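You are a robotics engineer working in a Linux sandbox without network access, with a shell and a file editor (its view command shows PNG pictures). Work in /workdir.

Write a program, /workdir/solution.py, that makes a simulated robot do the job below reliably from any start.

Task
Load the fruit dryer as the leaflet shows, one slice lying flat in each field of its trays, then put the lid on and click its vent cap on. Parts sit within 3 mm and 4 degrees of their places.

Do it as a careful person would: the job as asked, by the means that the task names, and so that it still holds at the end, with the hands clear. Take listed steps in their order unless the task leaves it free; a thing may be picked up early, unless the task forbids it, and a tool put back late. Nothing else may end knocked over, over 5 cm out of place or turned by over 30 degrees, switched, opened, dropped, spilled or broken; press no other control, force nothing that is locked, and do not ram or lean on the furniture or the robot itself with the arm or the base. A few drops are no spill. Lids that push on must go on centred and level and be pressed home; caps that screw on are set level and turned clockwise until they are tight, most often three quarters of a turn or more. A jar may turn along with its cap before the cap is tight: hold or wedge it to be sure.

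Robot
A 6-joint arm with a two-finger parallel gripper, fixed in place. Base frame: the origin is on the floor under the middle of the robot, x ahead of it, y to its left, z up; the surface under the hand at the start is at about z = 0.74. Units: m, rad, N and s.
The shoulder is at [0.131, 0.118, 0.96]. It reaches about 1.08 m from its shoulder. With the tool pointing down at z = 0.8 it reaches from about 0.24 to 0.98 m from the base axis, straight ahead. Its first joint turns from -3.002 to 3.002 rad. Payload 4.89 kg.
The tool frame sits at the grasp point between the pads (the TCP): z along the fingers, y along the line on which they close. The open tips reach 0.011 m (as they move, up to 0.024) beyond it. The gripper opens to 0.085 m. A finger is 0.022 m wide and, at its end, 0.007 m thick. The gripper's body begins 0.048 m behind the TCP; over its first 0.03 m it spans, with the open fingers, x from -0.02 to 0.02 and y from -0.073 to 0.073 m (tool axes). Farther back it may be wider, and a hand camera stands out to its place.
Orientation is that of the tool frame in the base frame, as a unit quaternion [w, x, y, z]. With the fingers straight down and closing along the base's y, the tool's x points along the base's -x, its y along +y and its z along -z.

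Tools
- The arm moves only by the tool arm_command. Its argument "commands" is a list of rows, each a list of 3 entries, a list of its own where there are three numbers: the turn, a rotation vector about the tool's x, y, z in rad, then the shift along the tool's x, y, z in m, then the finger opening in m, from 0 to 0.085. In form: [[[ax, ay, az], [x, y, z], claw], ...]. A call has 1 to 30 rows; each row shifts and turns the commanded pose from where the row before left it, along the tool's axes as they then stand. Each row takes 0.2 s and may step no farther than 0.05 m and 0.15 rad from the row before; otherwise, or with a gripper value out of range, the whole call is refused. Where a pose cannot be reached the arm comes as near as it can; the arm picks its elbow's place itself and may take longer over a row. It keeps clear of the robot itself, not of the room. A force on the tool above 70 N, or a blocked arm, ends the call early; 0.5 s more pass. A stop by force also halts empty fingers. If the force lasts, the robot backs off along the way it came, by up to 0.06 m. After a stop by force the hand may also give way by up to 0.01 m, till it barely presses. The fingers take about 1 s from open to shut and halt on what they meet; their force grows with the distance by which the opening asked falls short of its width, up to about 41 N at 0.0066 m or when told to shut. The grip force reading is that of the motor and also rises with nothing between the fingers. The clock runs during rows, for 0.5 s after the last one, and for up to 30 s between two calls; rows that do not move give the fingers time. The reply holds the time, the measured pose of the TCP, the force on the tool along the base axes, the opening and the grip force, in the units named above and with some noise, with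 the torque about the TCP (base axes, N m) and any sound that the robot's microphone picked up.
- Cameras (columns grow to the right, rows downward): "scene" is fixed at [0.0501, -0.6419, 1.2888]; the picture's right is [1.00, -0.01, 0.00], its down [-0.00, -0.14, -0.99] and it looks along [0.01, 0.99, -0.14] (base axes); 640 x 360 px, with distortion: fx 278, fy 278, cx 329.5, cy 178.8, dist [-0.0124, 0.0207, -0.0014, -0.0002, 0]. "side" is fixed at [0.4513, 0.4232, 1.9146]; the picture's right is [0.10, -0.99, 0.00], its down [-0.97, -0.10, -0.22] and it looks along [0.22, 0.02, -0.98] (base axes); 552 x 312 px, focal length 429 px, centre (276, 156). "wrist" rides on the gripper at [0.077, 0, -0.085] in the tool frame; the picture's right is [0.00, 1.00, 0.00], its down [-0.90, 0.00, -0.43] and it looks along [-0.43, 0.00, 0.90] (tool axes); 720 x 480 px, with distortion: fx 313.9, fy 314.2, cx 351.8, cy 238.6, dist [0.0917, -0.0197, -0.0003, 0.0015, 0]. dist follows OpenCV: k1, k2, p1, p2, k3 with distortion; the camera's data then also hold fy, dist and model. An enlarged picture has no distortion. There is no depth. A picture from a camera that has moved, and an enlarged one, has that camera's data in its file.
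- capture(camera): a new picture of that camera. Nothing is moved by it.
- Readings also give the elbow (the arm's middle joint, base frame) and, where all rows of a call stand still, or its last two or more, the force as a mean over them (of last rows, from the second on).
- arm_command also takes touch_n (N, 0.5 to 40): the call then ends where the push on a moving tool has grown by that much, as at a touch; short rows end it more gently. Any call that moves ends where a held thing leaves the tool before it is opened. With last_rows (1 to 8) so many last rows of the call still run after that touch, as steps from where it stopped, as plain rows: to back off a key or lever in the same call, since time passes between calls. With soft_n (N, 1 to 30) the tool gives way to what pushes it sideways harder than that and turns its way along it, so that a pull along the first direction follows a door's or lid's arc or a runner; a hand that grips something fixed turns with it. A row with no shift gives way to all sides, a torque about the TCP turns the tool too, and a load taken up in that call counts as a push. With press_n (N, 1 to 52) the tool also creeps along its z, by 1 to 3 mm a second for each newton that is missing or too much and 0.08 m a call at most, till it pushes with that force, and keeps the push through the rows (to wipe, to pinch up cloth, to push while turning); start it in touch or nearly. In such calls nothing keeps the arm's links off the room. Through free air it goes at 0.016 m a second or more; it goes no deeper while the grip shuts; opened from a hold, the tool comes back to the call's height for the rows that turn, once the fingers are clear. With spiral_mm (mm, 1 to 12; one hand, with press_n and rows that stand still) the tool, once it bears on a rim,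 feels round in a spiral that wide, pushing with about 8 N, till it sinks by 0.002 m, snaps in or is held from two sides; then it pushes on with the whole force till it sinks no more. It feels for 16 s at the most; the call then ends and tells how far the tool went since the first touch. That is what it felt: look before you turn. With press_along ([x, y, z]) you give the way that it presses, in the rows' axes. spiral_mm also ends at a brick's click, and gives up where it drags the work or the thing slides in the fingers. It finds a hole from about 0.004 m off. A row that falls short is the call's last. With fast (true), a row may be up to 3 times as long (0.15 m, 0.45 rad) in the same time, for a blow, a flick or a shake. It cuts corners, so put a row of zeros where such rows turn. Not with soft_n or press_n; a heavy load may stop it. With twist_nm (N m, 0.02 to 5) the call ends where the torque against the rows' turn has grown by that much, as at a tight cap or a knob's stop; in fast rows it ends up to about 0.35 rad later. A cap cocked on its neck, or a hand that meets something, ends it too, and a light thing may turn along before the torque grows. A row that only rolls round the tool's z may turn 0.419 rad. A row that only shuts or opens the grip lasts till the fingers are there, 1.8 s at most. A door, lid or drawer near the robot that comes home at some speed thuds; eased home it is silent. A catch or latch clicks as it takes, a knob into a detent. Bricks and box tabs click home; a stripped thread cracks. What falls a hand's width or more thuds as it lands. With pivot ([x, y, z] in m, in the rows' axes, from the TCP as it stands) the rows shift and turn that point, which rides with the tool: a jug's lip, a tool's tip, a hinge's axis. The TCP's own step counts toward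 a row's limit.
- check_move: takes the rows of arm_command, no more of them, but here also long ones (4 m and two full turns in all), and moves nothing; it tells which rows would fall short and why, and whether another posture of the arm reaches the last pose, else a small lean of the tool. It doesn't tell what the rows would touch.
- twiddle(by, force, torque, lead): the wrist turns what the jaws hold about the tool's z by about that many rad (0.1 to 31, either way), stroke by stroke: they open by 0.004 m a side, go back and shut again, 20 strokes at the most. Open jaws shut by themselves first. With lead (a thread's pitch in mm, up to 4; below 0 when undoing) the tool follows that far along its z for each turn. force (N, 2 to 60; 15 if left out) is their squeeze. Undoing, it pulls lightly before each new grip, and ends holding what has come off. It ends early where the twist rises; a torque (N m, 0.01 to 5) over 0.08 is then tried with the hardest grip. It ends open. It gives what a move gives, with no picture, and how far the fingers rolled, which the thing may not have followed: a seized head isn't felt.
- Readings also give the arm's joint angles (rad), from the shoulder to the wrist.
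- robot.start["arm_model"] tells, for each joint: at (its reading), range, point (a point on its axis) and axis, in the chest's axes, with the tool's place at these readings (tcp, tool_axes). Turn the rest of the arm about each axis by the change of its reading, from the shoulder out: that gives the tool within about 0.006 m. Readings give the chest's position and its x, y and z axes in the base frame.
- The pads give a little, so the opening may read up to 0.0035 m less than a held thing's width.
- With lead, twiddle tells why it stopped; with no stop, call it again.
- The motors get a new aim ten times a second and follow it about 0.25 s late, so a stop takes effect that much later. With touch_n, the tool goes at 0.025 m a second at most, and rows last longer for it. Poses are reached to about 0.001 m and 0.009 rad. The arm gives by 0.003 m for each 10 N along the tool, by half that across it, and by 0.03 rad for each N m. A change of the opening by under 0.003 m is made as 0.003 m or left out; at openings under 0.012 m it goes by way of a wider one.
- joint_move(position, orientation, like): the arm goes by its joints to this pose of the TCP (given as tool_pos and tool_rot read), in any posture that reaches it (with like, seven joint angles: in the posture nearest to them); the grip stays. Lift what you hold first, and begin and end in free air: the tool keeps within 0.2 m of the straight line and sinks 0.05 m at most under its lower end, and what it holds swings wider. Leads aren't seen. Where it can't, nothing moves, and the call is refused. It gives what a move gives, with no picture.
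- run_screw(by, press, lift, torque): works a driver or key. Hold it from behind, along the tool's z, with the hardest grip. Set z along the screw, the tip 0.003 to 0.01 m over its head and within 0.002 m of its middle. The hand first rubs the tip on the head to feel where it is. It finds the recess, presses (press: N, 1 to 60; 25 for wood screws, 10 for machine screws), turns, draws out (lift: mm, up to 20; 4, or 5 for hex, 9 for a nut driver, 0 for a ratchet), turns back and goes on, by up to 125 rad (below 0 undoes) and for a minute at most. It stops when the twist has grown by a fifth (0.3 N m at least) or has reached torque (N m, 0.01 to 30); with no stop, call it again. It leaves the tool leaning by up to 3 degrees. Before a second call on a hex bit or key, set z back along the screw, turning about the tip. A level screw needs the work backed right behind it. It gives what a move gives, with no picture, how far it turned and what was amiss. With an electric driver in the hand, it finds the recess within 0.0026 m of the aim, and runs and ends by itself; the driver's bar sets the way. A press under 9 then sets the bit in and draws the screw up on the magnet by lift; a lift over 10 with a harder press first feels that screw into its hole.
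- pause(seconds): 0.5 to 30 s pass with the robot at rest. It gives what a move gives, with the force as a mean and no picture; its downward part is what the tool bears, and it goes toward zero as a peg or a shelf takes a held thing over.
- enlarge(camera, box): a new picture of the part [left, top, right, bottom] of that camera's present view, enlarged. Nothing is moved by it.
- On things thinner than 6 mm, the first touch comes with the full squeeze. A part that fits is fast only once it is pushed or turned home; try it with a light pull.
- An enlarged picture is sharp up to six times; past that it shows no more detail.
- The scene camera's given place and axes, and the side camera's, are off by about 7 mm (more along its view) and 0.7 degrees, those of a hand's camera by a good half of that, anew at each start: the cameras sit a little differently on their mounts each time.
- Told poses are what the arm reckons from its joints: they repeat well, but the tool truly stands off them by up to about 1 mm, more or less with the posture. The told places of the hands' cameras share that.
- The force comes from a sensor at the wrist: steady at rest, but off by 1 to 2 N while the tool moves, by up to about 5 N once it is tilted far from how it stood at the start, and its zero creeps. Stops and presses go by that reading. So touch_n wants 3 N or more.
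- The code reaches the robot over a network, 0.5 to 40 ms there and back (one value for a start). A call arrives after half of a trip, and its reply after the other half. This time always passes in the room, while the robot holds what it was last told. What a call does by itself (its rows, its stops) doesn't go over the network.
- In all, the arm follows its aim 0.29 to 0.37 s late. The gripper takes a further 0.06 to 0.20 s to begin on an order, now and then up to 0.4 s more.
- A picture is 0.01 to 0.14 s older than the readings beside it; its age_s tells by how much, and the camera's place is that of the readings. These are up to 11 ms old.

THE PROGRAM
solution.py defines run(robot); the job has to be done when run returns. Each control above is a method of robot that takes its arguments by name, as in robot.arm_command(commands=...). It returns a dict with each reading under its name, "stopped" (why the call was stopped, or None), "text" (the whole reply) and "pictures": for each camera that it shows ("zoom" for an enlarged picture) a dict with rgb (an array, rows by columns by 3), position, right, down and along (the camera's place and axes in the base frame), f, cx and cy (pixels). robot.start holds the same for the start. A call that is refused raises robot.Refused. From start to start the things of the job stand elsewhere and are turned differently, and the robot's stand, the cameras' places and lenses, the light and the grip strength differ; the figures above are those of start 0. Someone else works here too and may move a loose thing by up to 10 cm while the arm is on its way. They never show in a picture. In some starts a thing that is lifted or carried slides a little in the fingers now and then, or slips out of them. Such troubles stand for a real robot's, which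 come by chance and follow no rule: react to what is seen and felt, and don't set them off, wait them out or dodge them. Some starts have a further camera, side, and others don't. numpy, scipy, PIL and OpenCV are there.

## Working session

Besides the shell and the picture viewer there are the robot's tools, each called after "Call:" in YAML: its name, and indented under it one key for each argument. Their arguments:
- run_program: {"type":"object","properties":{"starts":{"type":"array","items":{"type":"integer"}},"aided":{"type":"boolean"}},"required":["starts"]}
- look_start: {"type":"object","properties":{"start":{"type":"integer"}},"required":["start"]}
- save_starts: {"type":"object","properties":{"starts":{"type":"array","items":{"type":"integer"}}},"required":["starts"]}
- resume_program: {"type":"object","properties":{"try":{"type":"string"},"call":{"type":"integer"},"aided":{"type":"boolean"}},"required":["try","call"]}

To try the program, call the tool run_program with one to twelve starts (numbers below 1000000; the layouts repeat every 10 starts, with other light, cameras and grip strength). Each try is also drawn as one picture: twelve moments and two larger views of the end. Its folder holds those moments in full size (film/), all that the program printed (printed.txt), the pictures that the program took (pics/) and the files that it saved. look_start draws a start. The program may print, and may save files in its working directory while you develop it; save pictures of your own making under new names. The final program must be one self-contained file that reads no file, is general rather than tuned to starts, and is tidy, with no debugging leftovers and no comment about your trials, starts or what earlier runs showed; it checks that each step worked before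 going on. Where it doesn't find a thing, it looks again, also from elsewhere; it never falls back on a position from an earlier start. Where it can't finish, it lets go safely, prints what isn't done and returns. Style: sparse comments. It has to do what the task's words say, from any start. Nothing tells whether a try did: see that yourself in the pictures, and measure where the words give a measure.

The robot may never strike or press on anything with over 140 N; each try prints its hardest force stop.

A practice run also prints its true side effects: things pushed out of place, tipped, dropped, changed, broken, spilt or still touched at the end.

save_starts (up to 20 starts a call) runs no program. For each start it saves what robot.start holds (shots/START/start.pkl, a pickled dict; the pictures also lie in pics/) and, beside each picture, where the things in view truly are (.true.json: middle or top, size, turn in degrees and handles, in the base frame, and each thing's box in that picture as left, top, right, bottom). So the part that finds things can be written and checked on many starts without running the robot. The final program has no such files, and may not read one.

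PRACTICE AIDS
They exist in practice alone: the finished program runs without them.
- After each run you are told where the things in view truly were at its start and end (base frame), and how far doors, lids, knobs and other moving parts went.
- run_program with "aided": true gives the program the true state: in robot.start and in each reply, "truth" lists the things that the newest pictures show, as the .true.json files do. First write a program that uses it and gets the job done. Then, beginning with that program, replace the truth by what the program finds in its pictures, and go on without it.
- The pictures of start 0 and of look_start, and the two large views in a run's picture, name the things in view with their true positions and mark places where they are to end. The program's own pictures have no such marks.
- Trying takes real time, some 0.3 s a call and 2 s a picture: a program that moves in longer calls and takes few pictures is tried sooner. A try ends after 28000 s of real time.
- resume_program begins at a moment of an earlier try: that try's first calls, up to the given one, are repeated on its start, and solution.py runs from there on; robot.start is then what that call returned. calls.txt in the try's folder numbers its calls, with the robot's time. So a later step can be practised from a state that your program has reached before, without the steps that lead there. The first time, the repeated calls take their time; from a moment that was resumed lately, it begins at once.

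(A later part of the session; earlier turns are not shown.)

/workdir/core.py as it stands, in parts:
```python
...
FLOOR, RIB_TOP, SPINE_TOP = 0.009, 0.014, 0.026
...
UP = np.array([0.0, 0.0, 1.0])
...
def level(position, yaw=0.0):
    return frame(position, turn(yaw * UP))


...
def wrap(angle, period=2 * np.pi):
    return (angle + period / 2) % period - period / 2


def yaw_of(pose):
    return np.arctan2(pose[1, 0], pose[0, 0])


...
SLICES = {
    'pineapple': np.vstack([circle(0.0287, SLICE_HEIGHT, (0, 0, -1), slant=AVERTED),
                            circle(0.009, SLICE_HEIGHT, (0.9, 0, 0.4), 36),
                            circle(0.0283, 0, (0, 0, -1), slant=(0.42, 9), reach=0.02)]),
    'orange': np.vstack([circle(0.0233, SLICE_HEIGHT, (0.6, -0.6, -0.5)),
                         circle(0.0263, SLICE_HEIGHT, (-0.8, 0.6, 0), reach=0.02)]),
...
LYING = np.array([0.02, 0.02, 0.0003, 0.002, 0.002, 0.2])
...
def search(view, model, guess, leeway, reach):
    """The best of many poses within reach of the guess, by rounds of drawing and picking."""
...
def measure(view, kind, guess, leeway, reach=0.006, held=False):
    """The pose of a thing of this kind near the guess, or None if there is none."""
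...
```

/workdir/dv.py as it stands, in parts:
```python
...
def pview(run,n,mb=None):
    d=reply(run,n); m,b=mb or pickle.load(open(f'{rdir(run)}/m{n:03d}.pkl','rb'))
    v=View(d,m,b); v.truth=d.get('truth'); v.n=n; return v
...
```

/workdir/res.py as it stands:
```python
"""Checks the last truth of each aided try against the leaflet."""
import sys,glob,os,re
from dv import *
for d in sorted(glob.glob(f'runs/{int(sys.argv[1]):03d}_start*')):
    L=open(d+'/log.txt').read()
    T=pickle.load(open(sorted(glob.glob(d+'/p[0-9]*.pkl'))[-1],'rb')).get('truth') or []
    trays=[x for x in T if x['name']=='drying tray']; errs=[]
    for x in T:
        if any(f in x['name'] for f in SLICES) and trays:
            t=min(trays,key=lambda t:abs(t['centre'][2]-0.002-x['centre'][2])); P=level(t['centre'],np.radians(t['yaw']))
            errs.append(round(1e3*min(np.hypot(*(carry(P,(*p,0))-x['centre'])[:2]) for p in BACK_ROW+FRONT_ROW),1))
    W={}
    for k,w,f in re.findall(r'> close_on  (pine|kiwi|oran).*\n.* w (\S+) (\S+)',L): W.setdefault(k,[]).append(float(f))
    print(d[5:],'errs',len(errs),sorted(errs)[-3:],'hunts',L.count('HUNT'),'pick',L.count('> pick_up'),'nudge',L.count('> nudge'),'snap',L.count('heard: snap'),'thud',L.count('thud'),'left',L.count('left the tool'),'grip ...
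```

Call:
run_program:
  starts: [2562,90515,51871,64283,60600,71714,82826,93937,14048,25159]
  aided: true

```text
start 2562: the program ran to its end; ended at 610 s after 311 calls; force stops 0; side effects: none; picture: runs/031_start2562/film.png
truly, at the start (base frame, m): fruit dryer base middle [0.765, 0.456, 0.771], turned -89.0 degrees; drying tray middle [0.565, 0.708, 0.756], turned -95.0 degrees; pineapple ring middle [0.797, 0.253, 0.757], turned -87.0 degrees; pineapple ring middle [0.718, 0.164, 0.757], turned -20.0 degrees; pineapple ring middle [0.556, 0.071, 0.757], turned 47.0 degrees; pineapple ring middle [0.807, 0.086, 0.757], turned 114.0 degrees; pineapple ring middle [0.629, 0.243, 0.757], turned -179.0 degrees; pineapple ring middle [0.55, 0.154, 0.757], turned -112.0 degrees; drying tray middle [0.782, 0.719, 0.756], turned -87.0 degrees; orange slice middle [0.723, 0.081, 0.757], turned -87.0 degrees; orange slice middle [0.545, 0.238, 0.757], turned -20.0 degrees; orange slice middle [0.802, 0.169, 0.757], turned 47.0 degrees; kiwi slice middle [0.713, 0.248, 0.757], turned 114.0 degrees; kiwi slice middle [0.639, 0.076, 0.757], turned -179.0 degrees; kiwi slice middle [0.634, 0.159, 0.757], turned -112.0 degrees; dryer lid middle [0.568, 0.44, 0.758], turned -90.0 degrees
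truly, at the end (base frame, m): fruit dryer base middle [0.765, 0.456, 0.771], turned -89.0 degrees; drying tray middle [0.77, 0.456, 0.814], turned -89.0 degrees; pineapple ring middle [0.811, 0.383, 0.812], turned -91.0 degrees; pineapple ring middle [0.732, 0.455, 0.812], turned -24.0 degrees; pineapple ring middle [0.808, 0.531, 0.812], turned 47.0 degrees; pineapple ring middle [0.733, 0.381, 0.812], turned 110.0 degrees; pineapple ring middle [0.809, 0.456, 0.812], turned -111.0 degrees; pineapple ring middle [0.73, 0.529, 0.812], turned -112.0 degrees; drying tray middle [0.77, 0.456, 0.842], turned -89.0 degrees; orange slice middle [0.809, 0.457, 0.84], turned -90.0 degrees; orange slice middle [0.808, 0.531, 0.84], turned -23.0 degrees; orange slice middle [0.811, 0.383, 0.84], turned 44.0 degrees; kiwi slice middle [0.732, 0.381, 0.84], turned 111.0 degrees; kiwi slice middle [0.729, 0.529, 0.84], turned 177.0 degrees; kiwi slice middle [0.732, 0.455, 0.84], turned -116.0 degrees; dryer lid middle [0.77, 0.456, 0.872], turned -89.0 degrees
Looking again: the pineapple does not lie in the fingers as it should
The dryer is loaded and closed.
calls {'pic': 92, 'call': 311} real 967 cpu 57

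start 90515: the program ran to its end; ended at 650 s after 332 calls; force stops 0; side effects: none; picture: runs/031_start90515/film.png
truly, at the start (base frame, m): fruit dryer base middle [0.769, 0.424, 0.771], turned -89.0 degrees; drying tray middle [0.571, 0.698, 0.756], turned -91.0 degrees; pineapple ring middle [0.791, 0.241, 0.757], turned -90.0 degrees; pineapple ring middle [0.707, 0.157, 0.757], turned -23.0 degrees; pineapple ring middle [0.539, 0.073, 0.757], turned 44.0 degrees; pineapple ring middle [0.791, 0.073, 0.757], turned 111.0 degrees; pineapple ring middle [0.623, 0.241, 0.757], turned 178.0 degrees; pineapple ring middle [0.539, 0.157, 0.757], turned -115.0 degrees; drying tray middle [0.77, 0.707, 0.756], turned -92.0 degrees; orange slice middle [0.707, 0.073, 0.757], turned -90.0 degrees; orange slice middle [0.539, 0.241, 0.757], turned -23.0 degrees; orange slice middle [0.791, 0.157, 0.757], turned 44.0 degrees; kiwi slice middle [0.707, 0.241, 0.757], turned 111.0 degrees; kiwi slice middle [0.623, 0.073, 0.757], turned 178.0 degrees; kiwi slice middle [0.623, 0.157, 0.757], turned -115.0 degrees; dryer lid middle [0.575, 0.436, 0.758], turned -86.0 degrees
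truly, at the end (base frame, m): fruit dryer base middle [0.769, 0.424, 0.771], turned -89.0 degrees; drying tray middle [0.774, 0.424, 0.814], turned -89.0 degrees; pineapple ring middle [0.814, 0.351, 0.812], turned -104.0 degrees; pineapple ring middle [0.736, 0.423, 0.812], turned -23.0 degrees; pineapple ring middle [0.811, 0.499, 0.812], turned 44.0 degrees; pineapple ring middle [0.737, 0.349, 0.812], turned 112.0 degrees; pineapple ring middle [0.813, 0.425, 0.812], turned 178.0 degrees; pineapple ring middle [0.733, 0.497, 0.812], turned -115.0 degrees; drying tray middle [0.774, 0.423, 0.842], turned -89.0 degrees; orange slice middle [0.813, 0.424, 0.84], turned -94.0 degrees; orange slice middle [0.812, 0.499, 0.84], turned -27.0 degrees; orange slice middle [0.815, 0.351, 0.84], turned 40.0 degrees; kiwi slice middle [0.736, 0.349, 0.84], turned 122.0 degrees; kiwi slice middle [0.734, 0.497, 0.84], turned 174.0 degrees; kiwi slice middle [0.735, 0.422, 0.84], turned -119.0 degrees; dryer lid middle [0.774, 0.423, 0.872], turned -89.0 degrees
Looking again: the fingers met something above the tray
The dryer is loaded and closed.
calls {'pic': 94, 'call': 332} real 996 cpu 67

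start 51871: the program ran to its end; ended at 572 s after 295 calls; force stops 0; side effects: none; picture: runs/031_start51871/film.png
truly, at the start (base frame, m): fruit dryer base middle [0.768, 0.44, 0.771], turned -89.0 degrees; drying tray middle [0.554, 0.72, 0.756], turned -89.0 degrees; pineapple ring middle [0.762, 0.258, 0.757], turned -89.0 degrees; pineapple ring middle [0.68, 0.172, 0.757], turned -22.0 degrees; pineapple ring middle [0.515, 0.083, 0.757], turned 45.0 degrees; pineapple ring middle [0.766, 0.09, 0.757], turned 112.0 degrees; pineapple ring middle [0.594, 0.254, 0.757], turned 179.0 degrees; pineapple ring middle [0.512, 0.167, 0.757], turned -114.0 degrees; drying tray middle [0.775, 0.705, 0.756], turned -99.0 degrees; orange slice middle [0.683, 0.088, 0.757], turned -89.0 degrees; orange slice middle [0.51, 0.251, 0.757], turned -22.0 degrees; orange slice middle [0.764, 0.174, 0.757], turned 45.0 degrees; kiwi slice middle [0.678, 0.256, 0.757], turned 112.0 degrees; kiwi slice middle [0.599, 0.086, 0.757], turned 179.0 degrees; kiwi slice middle [0.596, 0.17, 0.757], turned -114.0 degrees; dryer lid middle [0.568, 0.44, 0.758], turned -90.0 degrees
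truly, at the end (base frame, m): fruit dryer base middle [0.768, 0.44, 0.771], turned -89.0 degrees; drying tray middle [0.773, 0.439, 0.814], turned -89.0 degrees; pineapple ring middle [0.735, 0.365, 0.812], turned -102.0 degrees; pineapple ring middle [0.733, 0.438, 0.812], turned -22.0 degrees; pineapple ring middle [0.81, 0.515, 0.812], turned 46.0 degrees; pineapple ring middle [0.815, 0.367, 0.812], turned 113.0 degrees; pineapple ring middle [0.812, 0.441, 0.812], turned 179.0 degrees; pineapple ring middle [0.733, 0.513, 0.812], turned -114.0 degrees; drying tray middle [0.772, 0.44, 0.842], turned -88.0 degrees; orange slice middle [0.811, 0.442, 0.84], turned -89.0 degrees; orange slice middle [0.808, 0.515, 0.84], turned -21.0 degrees; orange slice middle [0.814, 0.368, 0.84], turned 45.0 degrees; kiwi slice middle [0.735, 0.365, 0.84], turned 126.0 degrees; kiwi slice middle [0.732, 0.513, 0.84], turned 180.0 degrees; kiwi slice middle [0.734, 0.439, 0.84], turned -113.0 degrees; dryer lid middle [0.772, 0.439, 0.872], turned -88.0 degrees
The dryer is loaded and closed.
calls {'pic': 85, 'call': 295} real 916 cpu 50

start 64283: the program ran to its end; ended at 576 s after 295 calls; force stops 0; side effects: none; picture: runs/031_start64283/film.png
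truly, at the start (base frame, m): fruit dryer base middle [0.76, 0.44, 0.771], turned -90.0 degrees; drying tray middle [0.584, 0.721, 0.756], turned -91.0 degrees; pineapple ring middle [0.76, 0.258, 0.757], turned -90.0 degrees; pineapple ring middle [0.676, 0.174, 0.757], turned -23.0 degrees; pineapple ring middle [0.508, 0.091, 0.757], turned 44.0 degrees; pineapple ring middle [0.76, 0.09, 0.757], turned 111.0 degrees; pineapple ring middle [0.592, 0.258, 0.757], turned 178.0 degrees; pineapple ring middle [0.508, 0.175, 0.757], turned -115.0 degrees; drying tray middle [0.778, 0.713, 0.756], turned -84.0 degrees; orange slice middle [0.676, 0.09, 0.757], turned -90.0 degrees; orange slice middle [0.508, 0.259, 0.757], turned -23.0 degrees; orange slice middle [0.76, 0.174, 0.757], turned 44.0 degrees; kiwi slice middle [0.676, 0.258, 0.757], turned 111.0 degrees; kiwi slice middle [0.592, 0.09, 0.757], turned 178.0 degrees; kiwi slice middle [0.592, 0.174, 0.757], turned -115.0 degrees; dryer lid middle [0.57, 0.441, 0.758], turned -89.0 degrees
truly, at the end (base frame, m): fruit dryer base middle [0.76, 0.44, 0.771], turned -90.0 degrees; drying tray middle [0.765, 0.44, 0.814], turned -90.0 degrees; pineapple ring middle [0.727, 0.366, 0.812], turned -104.0 degrees; pineapple ring middle [0.726, 0.44, 0.812], turned -23.0 degrees; pineapple ring middle [0.804, 0.515, 0.812], turned 44.0 degrees; pineapple ring middle [0.805, 0.366, 0.812], turned 111.0 degrees; pineapple ring middle [0.804, 0.44, 0.812], turned 178.0 degrees; pineapple ring middle [0.727, 0.514, 0.812], turned -115.0 degrees; drying tray middle [0.765, 0.44, 0.842], turned -90.0 degrees; orange slice middle [0.804, 0.441, 0.84], turned -90.0 degrees; orange slice middle [0.804, 0.513, 0.84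], turned -23.0 degrees; orange slice middle [0.805, 0.366, 0.84], turned 44.0 degrees; kiwi slice middle [0.726, 0.366, 0.84], turned 124.0 degrees; kiwi slice middle [0.727, 0.513, 0.84], turned -179.0 degrees; kiwi slice middle [0.727, 0.44, 0.84], turned -115.0 degrees; dryer lid middle [0.766, 0.441, 0.872], turned -90.0 degrees
The dryer is loaded and closed.
calls {'pic': 85, 'call': 295} real 925 cpu 51

start 60600: the program ran to its end; ended at 650 s after 323 calls; force stops 0; side effects: none; picture: runs/031_start60600/film.png
truly, at the start (base frame, m): fruit dryer base middle [0.765, 0.45, 0.771], turned -95.0 degrees; drying tray middle [0.564, 0.706, 0.756], turned -89.0 degrees; pineapple ring middle [0.793, 0.259, 0.757], turned -91.0 degrees; pineapple ring middle [0.708, 0.176, 0.757], turned -24.0 degrees; pineapple ring middle [0.54, 0.093, 0.757], turned 43.0 degrees; pineapple ring middle [0.792, 0.091, 0.757], turned 110.0 degrees; pineapple ring middle [0.625, 0.26, 0.757], turned 177.0 degrees; pineapple ring middle [0.54, 0.177, 0.757], turned -116.0 degrees; drying tray middle [0.764, 0.715, 0.756], turned -89.0 degrees; orange slice middle [0.708, 0.092, 0.757], turned -91.0 degrees; orange slice middle [0.541, 0.261, 0.757], turned -24.0 degrees; orange slice middle [0.792, 0.175, 0.757], turned 43.0 degrees; kiwi slice middle [0.709, 0.26, 0.757], turned 110.0 degrees; kiwi slice middle [0.624, 0.092, 0.757], turned 177.0 degrees; kiwi slice middle [0.624, 0.176, 0.757], turned -116.0 degrees; dryer lid middle [0.568, 0.44, 0.758], turned -90.0 degrees
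truly, at the end (base frame, m): fruit dryer base middle [0.765, 0.45, 0.771], turned -95.0 degrees; drying tray middle [0.77, 0.449, 0.814], turned -96.0 degrees; pineapple ring middle [0.724, 0.38, 0.812], turned -104.0 degrees; pineapple ring middle [0.809, 0.447, 0.812], turned -24.0 degrees; pineapple ring middle [0.802, 0.373, 0.812], turned 44.0 degrees; pineapple ring middle [0.732, 0.454, 0.812], turned 153.0 degrees; pineapple ring middle [0.738, 0.526, 0.812], turned 177.0 degrees; pineapple ring middle [0.816, 0.52, 0.812], turned -116.0 degrees; drying tray middle [0.77, 0.449, 0.842], turned -95.0 degrees; orange slice middle [0.808, 0.446, 0.84], turned -94.0 degrees; orange slice middle [0.815, 0.52, 0.84], turned -27.0 degrees; orange slice middle [0.802, 0.372, 0.84], turned 39.0 degrees; kiwi slice middle [0.723, 0.38, 0.84], turned 107.0 degrees; kiwi slice middle [0.738, 0.527, 0.84], turned 173.0 degrees; kiwi slice middle [0.732, 0.453, 0.84], turned -120.0 degrees; dryer lid middle [0.77, 0.449, 0.872], turned -95.0 degrees
Looking again: the fingers met something above the tray
The dryer is loaded and closed.
calls {'pic': 96, 'call': 323} real 961 cpu 88

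start 71714: the program ran to its end; ended at 595 s after 302 calls; force stops 0; side effects: none; picture: runs/031_start71714/film.png
truly, at the start (base frame, m): fruit dryer base middle [0.767, 0.432, 0.771], turned -86.0 degrees; drying tray middle [0.565, 0.715, 0.756], turned -91.0 degrees; pineapple ring middle [0.799, 0.244, 0.757], turned -90.0 degrees; pineapple ring middle [0.714, 0.161, 0.757], turned -23.0 degrees; pineapple ring middle [0.545, 0.078, 0.757], turned 44.0 degrees; pineapple ring middle [0.797, 0.076, 0.757], turned 111.0 degrees; pineapple ring middle [0.631, 0.246, 0.757], turned 178.0 degrees; pineapple ring middle [0.546, 0.162, 0.757], turned -115.0 degrees; drying tray middle [0.768, 0.691, 0.756], turned -92.0 degrees; orange slice middle [0.713, 0.077, 0.757], turned -90.0 degrees; orange slice middle [0.547, 0.246, 0.757], turned -23.0 degrees; orange slice middle [0.798, 0.16, 0.757], turned 44.0 degrees; kiwi slice middle [0.715, 0.245, 0.757], turned 111.0 degrees; kiwi slice middle [0.629, 0.078, 0.757], turned 178.0 degrees; kiwi slice middle [0.63, 0.162, 0.757], turned -115.0 degrees; dryer lid middle [0.568, 0.444, 0.758], turned -91.0 degrees
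truly, at the end (base frame, m): fruit dryer base middle [0.767, 0.432, 0.771], turned -86.0 degrees; drying tray middle [0.772, 0.432, 0.814], turned -86.0 degrees; pineapple ring middle [0.738, 0.356, 0.812], turned -94.0 degrees; pineapple ring middle [0.732, 0.43, 0.812], turned -28.0 degrees; pineapple ring middle [0.804, 0.51, 0.812], turned 39.0 degrees; pineapple ring middle [0.816, 0.362, 0.812], turned 107.0 degrees; pineapple ring middle [0.81, 0.436, 0.812], turned 174.0 degrees; pineapple ring middle [0.727, 0.504, 0.812], turned -119.0 degrees; drying tray middle [0.771, 0.433, 0.842], turned -86.0 degrees; orange slice middle [0.81, 0.436, 0.84], turned -94.0 degrees; orange slice middle [0.804, 0.51, 0.84], turned -28.0 degrees; orange slice middle [0.815, 0.362, 0.84], turned 39.0 degrees; kiwi slice middle [0.738, 0.357, 0.84], turned 121.0 degrees; kiwi slice middle [0.727, 0.504, 0.84], turned 173.0 degrees; kiwi slice middle [0.732, 0.431, 0.84], turned -120.0 degrees; dryer lid middle [0.771, 0.433, 0.872], turned -86.0 degrees
Looking again: the fingers met something above the tray
The dryer is loaded and closed.
calls {'pic': 90, 'call': 302} real 953 cpu 62

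start 82826: the program ran to its end; ended at 591 s after 306 calls; force stops 0; side effects: none; picture: runs/031_start82826/film.png
truly, at the start (base frame, m): fruit dryer base middle [0.775, 0.456, 0.771], turned -89.0 degrees; drying tray middle [0.566, 0.722, 0.756], turned -89.0 degrees; pineapple ring middle [0.815, 0.261, 0.757], turned -91.0 degrees; pineapple ring middle [0.731, 0.178, 0.757], turned -24.0 degrees; pineapple ring middle [0.562, 0.095, 0.757], turned 43.0 degrees; pineapple ring middle [0.814, 0.093, 0.757], turned 110.0 degrees; pineapple ring middle [0.647, 0.263, 0.757], turned 177.0 degrees; pineapple ring middle [0.563, 0.179, 0.757], turned -116.0 degrees; drying tray middle [0.774, 0.714, 0.756], turned -89.0 degrees; orange slice middle [0.73, 0.094, 0.757], turned -91.0 degrees; orange slice middle [0.563, 0.263, 0.757], turned -24.0 degrees; orange slice middle [0.815, 0.177, 0.757], turned 43.0 degrees; kiwi slice middle [0.731, 0.262, 0.757], turned 110.0 degrees; kiwi slice middle [0.646, 0.095, 0.757], turned 177.0 degrees; kiwi slice middle [0.647, 0.179, 0.757], turned -116.0 degrees; dryer lid middle [0.579, 0.448, 0.758], turned -93.0 degrees
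truly, at the end (base frame, m): fruit dryer base middle [0.775, 0.456, 0.771], turned -89.0 degrees; drying tray middle [0.779, 0.456, 0.814], turned -89.0 degrees; pineapple ring middle [0.82, 0.384, 0.812], turned -91.0 degrees; pineapple ring middle [0.74, 0.456, 0.812], turned -24.0 degrees; pineapple ring middle [0.816, 0.532, 0.812], turned 44.0 degrees; pineapple ring middle [0.742, 0.383, 0.812], turned 111.0 degrees; pineapple ring middle [0.818, 0.457, 0.812], turned 178.0 degrees; pineapple ring middle [0.738, 0.529, 0.812], turned -116.0 degrees; drying tray middle [0.779, 0.456, 0.842], turned -89.0 degrees; orange slice middle [0.818, 0.458, 0.84], turned -91.0 degrees; orange slice middle [0.816, 0.531, 0.84], turned -24.0 degrees; orange slice middle [0.819, 0.384, 0.84], turned 43.0 degrees; kiwi slice middle [0.741, 0.382, 0.84], turned 110.0 degrees; kiwi slice middle [0.737, 0.53, 0.84], turned 177.0 degrees; kiwi slice middle [0.739, 0.456, 0.84], turned -116.0 degrees; dryer lid middle [0.778, 0.457, 0.872], turned -89.0 degrees
The dryer is loaded and closed.
calls {'pic': 87, 'call': 306} real 902 cpu 49

start 93937: the program ran to its end; ended at 654 s after 318 calls; force stops 0; side effects: none; picture: runs/031_start93937/film.png
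truly, at the start (base frame, m): fruit dryer base middle [0.763, 0.455, 0.771], turned -92.0 degrees; drying tray middle [0.558, 0.717, 0.756], turned -93.0 degrees; pineapple ring middle [0.762, 0.256, 0.757], turned -87.0 degrees; pineapple ring middle [0.683, 0.167, 0.757], turned -20.0 degrees; pineapple ring middle [0.52, 0.074, 0.757], turned 47.0 degrees; pineapple ring middle [0.772, 0.088, 0.757], turned 114.0 degrees; pineapple ring middle [0.594, 0.246, 0.757], turned -179.0 degrees; pineapple ring middle [0.515, 0.157, 0.757], turned -112.0 degrees; drying tray middle [0.775, 0.72, 0.756], turned -89.0 degrees; orange slice middle [0.688, 0.083, 0.757], turned -87.0 degrees; orange slice middle [0.511, 0.241, 0.757], turned -20.0 degrees; orange slice middle [0.767, 0.172, 0.757], turned 47.0 degrees; kiwi slice middle [0.678, 0.251, 0.757], turned 114.0 degrees; kiwi slice middle [0.604, 0.078, 0.757], turned -179.0 degrees; kiwi slice middle [0.599, 0.162, 0.757], turned -112.0 degrees; dryer lid middle [0.566, 0.454, 0.758], turned -91.0 degrees
truly, at the end (base frame, m): fruit dryer base middle [0.763, 0.455, 0.771], turned -92.0 degrees; drying tray middle [0.768, 0.454, 0.814], turned -92.0 degrees; pineapple ring middle [0.804, 0.38, 0.812], turned -87.0 degrees; pineapple ring middle [0.728, 0.457, 0.812], turned -20.0 degrees; pineapple ring middle [0.81, 0.528, 0.812], turned 47.0 degrees; pineapple ring middle [0.725, 0.382, 0.812], turned 115.0 degrees; pineapple ring middle [0.807, 0.454, 0.812], turned -179.0 degrees; pineapple ring middle [0.73, 0.531, 0.812], turned -112.0 degrees; drying tray middle [0.767, 0.454, 0.842], turned -92.0 degrees; orange slice middle [0.806, 0.454, 0.84], turned -91.0 degrees; orange slice middle [0.81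, 0.529, 0.84], turned -24.0 degrees; orange slice middle [0.803, 0.379, 0.84], turned 43.0 degrees; kiwi slice middle [0.725, 0.383, 0.84], turned 111.0 degrees; kiwi slice middle [0.731, 0.532, 0.84], turned 178.0 degrees; kiwi slice middle [0.727, 0.456, 0.84], turned -115.0 degrees; dryer lid middle [0.768, 0.454, 0.872], turned -92.0 degrees
Looking again: the tray does not lie in the fingers as it should
The dryer is loaded and closed.
calls {'pic': 93, 'call': 318} real 1037 cpu 64

start 14048: the program ran to its end; ended at 704 s after 356 calls; force stops 0; side effects: none; picture: runs/031_start14048/film.png
truly, at the start (base frame, m): fruit dryer base middle [0.761, 0.429, 0.771], turned -89.0 degrees; drying tray middle [0.577, 0.713, 0.756], turned -89.0 degrees; pineapple ring middle [0.761, 0.25, 0.757], turned -87.0 degrees; pineapple ring middle [0.681, 0.162, 0.757], turned -20.0 degrees; pineapple ring middle [0.517, 0.071, 0.757], turned 47.0 degrees; pineapple ring middle [0.769, 0.082, 0.757], turned 114.0 degrees; pineapple ring middle [0.593, 0.242, 0.757], turned -179.0 degrees; pineapple ring middle [0.513, 0.155, 0.757], turned -112.0 degrees; drying tray middle [0.777, 0.7, 0.756], turned -83.0 degrees; orange slice middle [0.685, 0.078, 0.757], turned -87.0 degrees; orange slice middle [0.51, 0.239, 0.757], turned -20.0 degrees; orange slice middle [0.765, 0.166, 0.757], turned 47.0 degrees; kiwi slice middle [0.677, 0.246, 0.757], turned 114.0 degrees; kiwi slice middle [0.601, 0.074, 0.757], turned -179.0 degrees; kiwi slice middle [0.597, 0.158, 0.757], turned -112.0 degrees; dryer lid middle [0.56, 0.449, 0.758], turned -89.0 degrees
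truly, at the end (base frame, m): fruit dryer base middle [0.761, 0.429, 0.771], turned -89.0 degrees; drying tray middle [0.765, 0.429, 0.814], turned -89.0 degrees; pineapple ring middle [0.728, 0.354, 0.812], turned -20.0 degrees; pineapple ring middle [0.726, 0.429, 0.812], turned -20.0 degrees; pineapple ring middle [0.802, 0.505, 0.812], turned 47.0 degrees; pineapple ring middle [0.806, 0.356, 0.812], turned 115.0 degrees; pineapple ring middle [0.804, 0.43, 0.812], turned -180.0 degrees; pineapple ring middle [0.726, 0.503, 0.812], turned -113.0 degrees; drying tray middle [0.765, 0.429, 0.842], turned -89.0 degrees; orange slice middle [0.805, 0.43, 0.84], turned -91.0 degrees; orange slice middle [0.802, 0.504, 0.84], turned -24.0 degrees; orange slice middle [0.807, 0.356, 0.84], turned 42.0 degrees; kiwi slice middle [0.728, 0.355, 0.84], turned 124.0 degrees; kiwi slice middle [0.724, 0.502, 0.84], turned 176.0 degrees; kiwi slice middle [0.726, 0.429, 0.84], turned -116.0 degrees; dryer lid middle [0.765, 0.429, 0.872], turned -89.0 degrees
Looking again: the pineapple is not where it was
Looking again: the cap does not lie in the fingers as it should
The dryer is loaded and closed.
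calls {'pic': 105, 'call': 356} real 1087 cpu 76

start 25159: the program ran to its end; ended at 628 s after 315 calls; force stops 0; side effects: none; picture: runs/031_start25159/film.png
truly, at the start (base frame, m): fruit dryer base middle [0.763, 0.455, 0.771], turned -90.0 degrees; drying tray middle [0.555, 0.718, 0.756], turned -92.0 degrees; pineapple ring middle [0.777, 0.241, 0.757], turned -93.0 degrees; pineapple ring middle [0.689, 0.161, 0.757], turned -26.0 degrees; pineapple ring middle [0.517, 0.086, 0.757], turned 41.0 degrees; pineapple ring middle [0.768, 0.073, 0.757], turned 108.0 degrees; pineapple ring middle [0.609, 0.249, 0.757], turned 175.0 degrees; pineapple ring middle [0.521, 0.17, 0.757], turned -118.0 degrees; drying tray middle [0.767, 0.71, 0.756], turned -90.0 degrees; orange slice middle [0.684, 0.077, 0.757], turned -93.0 degrees; orange slice middle [0.525, 0.254, 0.757], turned -26.0 degrees; orange slice middle [0.773, 0.157, 0.757], turned 41.0 degrees; kiwi slice middle [0.693, 0.245, 0.757], turned 108.0 degrees; kiwi slice middle [0.6, 0.081, 0.757], turned 175.0 degrees; kiwi slice middle [0.605, 0.165, 0.757], turned -118.0 degrees; dryer lid middle [0.565, 0.439, 0.758], turned -97.0 degrees
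truly, at the end (base frame, m): fruit dryer base middle [0.763, 0.455, 0.771], turned -90.0 degrees; drying tray middle [0.768, 0.456, 0.814], turned -90.0 degrees; pineapple ring middle [0.729, 0.381, 0.812], turned -96.0 degrees; pineapple ring middle [0.73, 0.455, 0.812], turned -30.0 degrees; pineapple ring middle [0.808, 0.53, 0.812], turned 41.0 degrees; pineapple ring middle [0.808, 0.381, 0.812], turned 106.0 degrees; pineapple ring middle [0.808, 0.456, 0.812], turned 171.0 degrees; pineapple ring middle [0.729, 0.531, 0.812], turned -119.0 degrees; drying tray middle [0.768, 0.455, 0.842], turned -90.0 degrees; orange slice middle [0.808, 0.456, 0.84], turned -97.0 degrees; orange slice middle [0.808, 0.531, 0.84], turned -30.0 degrees; orange slice middle [0.808, 0.381, 0.84], turned 37.0 degrees; kiwi slice middle [0.729, 0.381, 0.84], turned 104.0 degrees; kiwi slice middle [0.729, 0.53, 0.84], turned 170.0 degrees; kiwi slice middle [0.729, 0.455, 0.84], turned -122.0 degrees; dryer lid middle [0.769, 0.456, 0.872], turned -90.0 degrees
Looking again: the fingers met something above the pineapple
The dryer is loaded and closed.
calls {'pic': 92, 'call': 315} real 1054 cpu 58
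```

```bash
cd /workdir && python t53.py 031; python t52.py 031 | grep -B1 MOVED; python res.py 031 2>&1 | tail -24 | cut -c1-220; python t48.py 031 | tail -12 | cut -c1-200;  for s in 90515 60600 71714 25159; do echo == $s; grep -v "fit V.* sup 0\.[0-3]\|next_loose" runs/031_start$s/log.txt | grep -B6 -A18 "! take" | grep "#.* t.*stopped\|fit\|lower\|HUNT" | cut -c1-250; done
```

```text
kiwi(-74,-39)  10 before: far0  near0  left0  right0  | open: far0  near0  left0  right0  sd [0.41 0.32]
kiwi(0,-39)    10 before: far0  near0  left0  right0  | open: far0  near0  left0  right0  sd [0.49 0.38]
kiwi(74,-39)   10 before: far0  near0  left0  right0  | open: far0  near0  left0  right0  sd [0.37 0.28]
oran(-74,39)   10 before: far0  near0  left0  right0  | open: far0  near0  left0  right0  sd [0.44 0.42]
oran(0,39)     10 before: far0  near0  left0  right0  | open: far0  near1  left0  right0  sd [0.55 0.35]
oran(74,39)    10 before: far0  near0  left1  right0  | open: far0  near0  left0  right0  sd [0.26 0.37]
pine(-74,-39)  10 before: far0  near0  left0  right0  | open: far0  near1  left2  right0  sd [0.65 1.02]
pine(-74,39)   10 before: far0  near0  left0  right0  | open: far0  near0  left0  right0  sd [0.24 0.36]
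pine(0,-39)    10 before: far0  near0  left0  right0  | open: far0  near0  left0  right0  sd [0.38 0.46]
pine(0,39)     10 before: far0  near0  left0  right0  | open: far0  near0  left0  right0  sd [0.42 0.36]
pine(74,-39)   10 before: far0  near0  left0  right0  | open: far0  near0  left0  right2  sd [0.33 0.72]
pine(74,39)    10 before: far0  near0  left0  right0  | open: far0  near0  left0  right1  sd [0.36 0.58]
031_start14048 errs 12 [np.float64(1.5), np.float64(1.5), np.float64(1.7)] hunts 3 pick 1 nudge 4 snap 1 thud 0 left 4 grip {'pine': (0.2, 3.5), 'kiwi': (0.7, 1.3), 'oran': (3.3, 4.1)}
031_start25159 errs 12 [np.float64(1.4), np.float64(1.4), np.float64(2.2)] hunts 1 pick 0 nudge 3 snap 1 thud 0 left 1 grip {'pine': (0.6, 3.4), 'kiwi': (0.8, 1.0), 'oran': (2.4, 3.0)}
031_start2562 errs 12 [np.float64(0.8), np.float64(1.0), np.float64(1.0)] hunts 1 pick 0 nudge 2 snap 1 thud 0 left 0 grip {'pine': (0.1, 4.4), 'kiwi': (1.0, 1.5), 'oran': (3.1, 3.3)}
031_start51871 errs 12 [np.float64(1.5), np.float64(1.6), np.float64(2.2)] hunts 0 pick 0 nudge 2 snap 1 thud 0 left 3 grip {'pine': (0.6, 3.8), 'kiwi': (0.2, 1.0), 'oran': (0.0, 3.2)}
031_start60600 errs 12 [np.float64(1.9), np.float64(2.1), np.float64(2.2)] hunts 1 pick 0 nudge 1 snap 1 thud 0 left 2 grip {'pine': (2.8, 7.9), 'kiwi': (1.0, 1.2), 'oran': (3.5, 4.7)}
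031_start64283 errs 12 [np.float64(1.0), np.float64(1.0), np.float64(1.4)] hunts 0 pick 0 nudge 2 snap 1 thud 0 left 3 grip {'pine': (0.0, 3.3), 'kiwi': (0.8, 1.1), 'oran': (1.9, 2.5)}
031_start71714 errs 12 [np.float64(1.3), np.float64(1.6), np.float64(2.3)] hunts 1 pick 0 nudge 0 snap 1 thud 0 left 3 grip {'pine': (0.0, 2.8), 'kiwi': (0.7, 1.3), 'oran': (3.2, 3.7)}
031_start82826 errs 12 [np.float64(1.5), np.float64(1.8), np.float64(1.8)] hunts 0 pick 0 nudge 4 snap 1 thud 0 left 2 grip {'pine': (0.2, 3.5), 'kiwi': (0.5, 1.3), 'oran': (1.1, 3.4)}
031_start90515 errs 12 [np.float64(1.0), np.float64(1.4), np.float64(1.5)] hunts 1 pick 0 nudge 5 snap 1 thud 0 left 4 grip {'pine': (0.1, 3.0), 'kiwi': (0.9, 1.0), 'oran': (2.4, 3.6)}
031_start93937 errs 12 [np.float64(2.3), np.float64(2.7), np.float64(2.8)] hunts 1 pick 0 nudge 3 snap 1 thud 0 left 1 grip {'pine': (1.1, 4.3), 'kiwi': (0.8, 1.1), 'oran': (2.8, 3.8)}
031_start14048 ['pi 1.7>0.2', 'pi 1.9>0.3', 'ki 2.2>0.8', 'or 1.7>0.5']
031_start25159 ['pi 1.8>1.0', 'pi 1.8>0.4', 'ki 1.6>0.6']
031_start2562 ['pi 1.5>0.8', 'ki 2.1>0.5']
031_start51871 ['pi 1.6>0.4', 'pi 1.6>0.2']
031_start60600 ['pi 1.8>0.6']
031_start64283 ['pi 1.9>0.5', 'pi 1.6>0.1']
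031_start82826 ['pi 2.5>0.4', 'pi 2.4>0.3', 'pi 1.8>0.8', 'or 2.4>0.2']
031_start90515 ['pi 2.0>0.4', 'pi 2.0>0.3', 'pi 1.7>0.3', 'pi 1.9>0.3', 'ki 1.6>0.3']
031_start93937 ['pi 1.7>0.5', 'pi 1.8>0.6', 'pi 1.7>0.1']
119 [0.8 1.1 1.4 1.8 2.  2.4]
== 90515
== 60600
    fit V51 1134 [0.6131 0.6951 0.7389 y91.0 t0.1] -> [0.6131 0.6943 0.7390 y90.7 t0.3] sup 1.00 sp 0.08
      #161 t335.2 n12 [0.6134, 0.6945, 0.7955] F [0.3, 1.0, 0.7] w 0.0289 0.1 stopped in row 7: the force on the tool changed by as much as was asked; the commanded pose now lies on the ro
    < lower  [0.6131 0.6943 0.7745 y-89.3 t180.0] 0.0000 = 0.0210
    HUNT tray [52, 53, 54, 55] [0.6727 0.7263 0.7388 y91.5 t0.8] 0.7304161457817847 marks [[0.76, 0.69, 0.56, 0.76], [0.0, 0.0, 0.0, 0.0]] truth (0.0014 (0.6740 0.7270 0.7560) 0) cpu 14
== 71714
    fit V15 1134 [0.5648 0.7165 0.7408 y89.5 t0.0] -> [0.5646 0.7160 0.7410 y89.5 t0.1] sup 1.00 sp 0.08
      #32 t70.2 n12 [0.5649, 0.7159, 0.7901] F [-0.6, 0.4, 0.7] w 0.0297 0.3 stopped in row 9: the force on the tool changed by as much as was asked; the commanded pose now lies on the ro
    < lower  [0.5646 0.7160 0.7765 y-90.5 t180.0] 0.0000 = 0.0136
    HUNT tray [16, 17, 18, 19] [0.5443 0.6938 0.7412 y88.8 t0.1] 0.7535318141143136 marks [[0.56, 0.78, 0.72, 0.83], [0.0, 0.0, 0.0, 0.0]] truth (0.0020 (0.5450 0.6930 0.7560) 0) cpu 12
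== 25159
      fit V28 156 [0.6080 0.2487 0.7511 y0.0 t0.1] -> [0.6091 0.2485 0.7508 y-0.0 t0.6] sup 1.00 sp 0.25
        #76 t155.5 n26 [0.6094, 0.2485, 0.7779] F [-0.8, 0.4, 1.7] w 0.0705 0.4 stopped in row 16: the force on the tool changed by as much as was asked; the commanded pose now lies on the r
      < lower  [0.6091 0.2485 0.7730 y-137.5 t180.0] 0.0110 = 0.0049
    HUNT pineapple [29, 30, 31, 32] [0.6318 0.2281 0.7509 y-134.0 t2.9] 1.8080761284893794 marks [[0.87, 0.81, 0.78, 0.92], [0.93, 0.86, 0.84, 0.99]] truth (0.0015 (0.6320 0.2290 0.7570) 0) cpu 6
```

```bash
cd /workdir && cat t47.py | head -40; cat res.py | head -30
```

```text
import sys
from dv import *
np.set_printoptions(precision=1)
A={}
for d in sorted(glob.glob('runs/027_start*')+glob.glob('runs/026_start*')):
    T=pickle.load(open(sorted(glob.glob(d+'/p[0-9]*.pkl'))[-1],'rb')).get('truth') or []
    trays=[x for x in T if x['name']=='drying tray']; E={}
    for x in T:
        if any(f in x['name'] for f in SLICES) and trays and x['centre'][2]>0.8:
            t=min(trays,key=lambda t:abs(t['centre'][2]-0.002-x['centre'][2])); P=level(t['centre'],np.radians(t['yaw']))
            p=min(BACK_ROW+FRONT_ROW,key=lambda p:np.hypot(*(carry(P,(*p,0))-x['centre'])[:2]))
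            e=1e3*(x['centre']-carry(P,(*p,0)))[:2]
            E.setdefault(x['name'][:4],[]).append(e); A.setdefault((x['name'][:4],p),[]).append(e)
    print(d[5:],{k:np.mean(v,0).round(1).tolist() for k,v in E.items()})
for k in sorted(A): print(k,np.mean(A[k],0),np.std(A[k],0))
"""Checks the last truth of each aided try against the leaflet."""
import sys,glob,os,re
from dv import *
for d in sorted(glob.glob(f'runs/{int(sys.argv[1]):03d}_start*')):
    L=open(d+'/log.txt').read()
    T=pickle.load(open(sorted(glob.glob(d+'/p[0-9]*.pkl'))[-1],'rb')).get('truth') or []
    trays=[x for x in T if x['name']=='drying tray']; errs=[]
    for x in T:
        if any(f in x['name'] for f in SLICES) and trays:
            t=min(trays,key=lambda t:abs(t['centre'][2]-0.002-x['centre'][2])); P=level(t['centre'],np.radians(t['yaw']))
            errs.append(round(1e3*min(np.hypot(*(carry(P,(*p,0))-x['centre'])[:2]) for p in BACK_ROW+FRONT_ROW),1))
    W={}
    for k,w,f in re.findall(r'> close_on  (pine|kiwi|oran).*\n.* w (\S+) (\S+)',L): W.setdefault(k,[]).append(float(f))
    print(d[5:],'errs',len(errs),sorted(errs)[-3:],'hunts',L.count('HUNT'),'pick',L.count('> pick_up'),'nudge',L.count('> nudge'),'snap',L.count('heard: snap'),'thud',L.count('thud'),'left',L.count('left the tool'),'grip',{k:(min(v),max(v)) for k,v in W.items()})
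```

```bash
cd /workdir && cat > t55.py <<'E'
"""Truth minus measured, for the tray and for the slices, in the last view of each filled tray."""
import sys,re
from dv import *
np.set_printoptions(precision=1)
A={}
for d in sorted(sum((glob.glob(f'runs/{r}_start*') for r in sys.argv[1:]),[])):
    L=open(d+'/log.txt').read().split('\n'); run=d[5:8]+'/'+d.split('start')[1]
    for i,l in enumerate(L):
        if l.startswith('< fill = True'):
            j=max(k for k in range(i) if L[k].startswith('> fill')); n=int(re.search(r'V(\d+)',L[j]).group(1))
            m=[re.search(r'-> \[(\S+) (\S+) (\S+) y(\S+) t(\S+)\]',x) for x in L[j-8:j] if f'fit V{n} 1134' in x][-1]
            z=float(re.search(r'1134 \[\S+ \S+ (\S+)',m.string).group(1))
            P=level([float(m.group(1)),float(m.group(2)),z],np.radians(float(m.group(4))))
            v=pview(run,n); T=v.truth
            if not T: continue
            t=min((x for x in T if x['name']=='drying tray'),key=lambda x:np.linalg.norm(x['centre']-P[:3,3]-0.0165*UP))
            E=[]
            for x in T:
                k=x['name'].split()[0]
                if k in SLICES and abs(x['centre'][2]-t['centre'][2]+0.002)<0.004 and np.hypot(*(x['centre']-P[:3,3])[:2])<0.12:
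                    s=measure(v,k,level((*x['centre'][:2],z+FLOOR)),LYING)
                    if s is not None: E.append((x['centre']-s[:3,3])[:2]*1e3); A.setdefault(k,[]).append(E[-1]-(t['centre']-P[:3,3])[:2]*1e3)
            et=(t['centre']-P[:3,3]-0.0165*UP)*1e3
            print(run,n,'tray',et,'yaw %.1f'%(np.degrees(wrap(np.radians(t['yaw'])-yaw_of(P),np.pi))),'slices',np.mean(E,0),'+-',np.std(E,0),'rel',np.mean(E,0)-et[:2])
for k in A: print(k,np.mean(A[k],0),np.std(A[k],0))
E
python t55.py 031 027; python - <<'E'
from dv import *
T=pview('31/93937',50).truth; print(T[:3])
E
```

```text
027/13 58 tray [-0.6  0.   0.2] yaw -0.4 slices [-0.4 -0.2] +- [0.3 0.3] rel [ 0.2 -0.2]
027/13 64 tray [-0.6  0.2  0.2] yaw -0.4 slices [-0.4  0. ] +- [0.3 0.3] rel [ 0.2 -0.2]
027/13 73 tray [-0.7 -0.1  0.2] yaw -0.3 slices [-0.6 -0.3] +- [0.3 0.4] rel [ 0.1 -0.2]
027/13 138 tray [-0.5  0.2  0.2] yaw -0.5 slices [-0.4 -0.3] +- [0.2 0.3] rel [ 0.1 -0.5]
027/15 93 tray [ 0.9 -1.1 -1.4] yaw -0.5 slices [ 0.6 -0.6] +- [0.3 0.3] rel [-0.3  0.5]
027/15 99 tray [ 1.  -1.1 -1.4] yaw -0.5 slices [ 0.7 -0.6] +- [0.3 0.2] rel [-0.3  0.5]
027/15 148 tray [ 1.2 -0.4 -1.4] yaw -0.5 slices [ 0.9 -0.5] +- [0.2 0.2] rel [-0.3 -0.1]
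027/15 156 tray [ 0.9 -0.4 -1.4] yaw -0.5 slices [ 0.6 -0.5] +- [0.2 0.2] rel [-0.3 -0.1]
027/3 43 tray [ 0.4 -0.8 -0.2] yaw 0.0 slices [ 0.1 -0.2] +- [0.2 0.3] rel [-0.3  0.6]
027/3 49 tray [ 0.7 -0.6 -0.2] yaw 0.0 slices [ 0.4 -0.1] +- [0.2 0.3] rel [-0.3  0.5]
027/3 57 tray [ 0.6 -0.7 -0.2] yaw 0.0 slices [ 0.2 -0.2] +- [0.3 0.3] rel [-0.4  0.5]
027/3 97 tray [-0.6  0.2 -0.2] yaw 0.1 slices [-0.3 -0.5] +- [0.2 0.4] rel [ 0.3 -0.7]
027/4 67 tray [ 0.7 -2.2 -3.4] yaw -0.4 slices [ 0.4 -1.5] +- [0.3 0.3] rel [-0.3  0.7]
027/4 73 tray [ 0.6 -1.9 -3.4] yaw -0.4 slices [ 0.3 -1.3] +- [0.3 0.2] rel [-0.3  0.6]
027/4 154 tray [ 0.6 -1.6 -3.4] yaw -0.2 slices [ 0.1 -1.7] +- [0.4 0.2] rel [-0.5 -0.1]
027/6 58 tray [-0.1 -0.8 -0. ] yaw -0.4 slices [-0.1 -0.3] +- [0.2 0.3] rel [0.  0.5]
027/6 64 tray [ 0.1 -1.  -0. ] yaw -0.4 slices [ 0.  -0.5] +- [0.2 0.3] rel [-0.1  0.5]
027/6 73 tray [ 0.  -0.9 -0. ] yaw -0.5 slices [-0.1 -0.3] +- [0.2 0.3] rel [-0.1  0.6]
027/6 111 tray [-0.2 -0.4 -0. ] yaw 0.5 slices [ 0.1 -0.4] +- [0.2 0.4] rel [ 0.3 -0. ]
027/7 44 tray [ 0.9  0.3 -0.9] yaw -0.1 slices [1.1 0.5] +- [0.3 0.3] rel [0.2 0.2]
027/7 54 tray [ 1.2  0.5 -0.9] yaw -0.1 slices [1.4 0.7] +- [0.3 0.3] rel [0.2 0.2]
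027/7 62 tray [ 1.   0.4 -0.9] yaw -0.1 slices [1.2 0.5] +- [0.3 0.2] rel [0.2 0.1]
027/7 70 tray [ 1.1  0.5 -0.9] yaw -0.1 slices [1.3 0.7] +- [0.3 0.3] rel [0.2 0.2]
027/7 82 tray [ 1.1  0.5 -0.9] yaw -0.1 slices [1.2 0.7] +- [0.4 0.3] rel [0.1 0.2]
027/7 120 tray [ 1.2 -0.2 -0.9] yaw -0.2 slices [1.  0.4] +- [0.3 0.2] rel [-0.2  0.6]
031/14048 51 tray [-0.1  0.6  0.5] yaw 0.1 slices [0.2 0.8] +- [0.3 0.3] rel [0.3 0.2]
031/14048 83 tray [0.2 0.8 0.5] yaw 0.0 slices [0.5 0.8] +- [0.3 0.2] rel [ 0.3 -0. ]
031/25159 51 tray [0.1 1.1 0.2] yaw 0.1 slices [0.  0.5] +- [0.2 0.2] rel [-0.1 -0.6]
031/25159 82 tray [0.4 1.2 0.2] yaw 0.3 slices [-0.1  0.7] +- [0.3 0.3] rel [-0.5 -0.5]
031/2562 51 tray [-0.7  0.5 -1.4] yaw -0.2 slices [-0.6  0.5] +- [0.2 0.2] rel [0.1 0. ]
031/2562 82 tray [-0.7  0.1 -1.4] yaw -0.2 slices [-0.7  0.3] +- [0.3 0.2] rel [-0.   0.2]
031/51871 45 tray [1.8 0.3 0.9] yaw -0.3 slices [1.4 0.7] +- [0.3 0.2] rel [-0.4  0.4]
031/51871 75 tray [0.9 0.9 0.9] yaw 0.4 slices [1.2 0.5] +- [0.2 0.2] rel [ 0.3 -0.4]
031/60600 49 tray [ 1.2 -0.2  0.2] yaw -0.4 slices [0.9 0.3] +- [0.2 0.2] rel [-0.3  0.5]
031/60600 56 tray [ 1.2 -0.4  0.2] yaw -0.3 slices [0.9 0.1] +- [0.2 0.3] rel [-0.3  0.5]
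031/60600 86 tray [ 1.1 -0.1  0.2] yaw 0.5 slices [ 0.6 -0.1] +- [0.1 0.2] rel [-0.5  0. ]
031/64283 45 tray [-1.8 -0.6 -1.1] yaw 0.0 slices [-1.5 -0.3] +- [0.4 0.2] rel [0.3 0.3]
031/64283 75 tray [-1.6 -0.5 -1.1] yaw 0.1 slices [-1.5 -0.3] +- [0.3 0.2] rel [0.1 0.2]
031/71714 49 tray [ 0.8 -0.9 -1.4] yaw -0.3 slices [ 0.5 -0.8] +- [0.3 0.1] rel [-0.3  0.1]
031/71714 80 tray [ 0.2 -0.5 -1.4] yaw -0.2 slices [ 0.5 -0.9] +- [0.1 0.2] rel [ 0.3 -0.4]
031/82826 46 tray [ 0.9 -0.6 -0.2] yaw -0.4 slices [ 1.2 -0.2] +- [0.3 0.2] rel [0.3 0.4]
031/82826 77 tray [ 0.9 -0.3 -0.2] yaw -0.1 slices [ 1.  -0.5] +- [0.3 0.3] rel [ 0.1 -0.2]
031/90515 47 tray [-0.8  0.9  0.4] yaw 0.0 slices [-0.2  0.7] +- [0.2 0.3] rel [ 0.6 -0.2]
031/90515 53 tray [-0.8  1.   0.4] yaw 0.0 slices [-0.1  0.7] +- [0.2 0.4] rel [ 0.7 -0.3]
031/90515 84 tray [0.2 0.4 0.4] yaw 0.1 slices [0.  0.9] +- [0.3 0.4] rel [-0.2  0.5]
031/93937 45 tray [ 1.  -1.1 -0.3] yaw 0.1 slices [ 0.5 -0.9] +- [0.3 0.2] rel [-0.5  0.2]
031/93937 54 tray [ 0.9 -1.1 -0.3] yaw 0.1 slices [ 0.5 -0.9] +- [0.3 0.2] rel [-0.4  0.2]
031/93937 83 tray [ 0.6 -0.8 -0.3] yaw 0.2 slices [ 0.6 -0.5] +- [0.2 0.3] rel [-0.   0.3]
pineapple [-0.   0.3] [0.4 0.4]
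orange [ 0. -0.] [0.3 0.4]
kiwi [-0.1 -0.1] [0.4 0.4]
[{'name': 'fruit dryer base', 'centre': [0.763, 0.455, 0.771], 'size': [0.236, 0.173, 0.063], 'yaw': -92.0, 'tilt': 0, 'foot_top_z': [0.74, 0.803]}, {'name': 'drying tray', 'centre': [0.767, 0.455, 0.814], 'size': [0.236, 0.164, 0.033], 'yaw': -92.0, 'tilt': 0, 'foot_top_z': [0.798, 0.831]}, {'name': 'pineapple ring', 'centre': [0.802, 0.381, 0.812], 'size': [0.058, 0.058, 0.01], 'yaw': -87.0, 'tilt': 0, 'foot_top_z': [0.807, 0.817]}]
```

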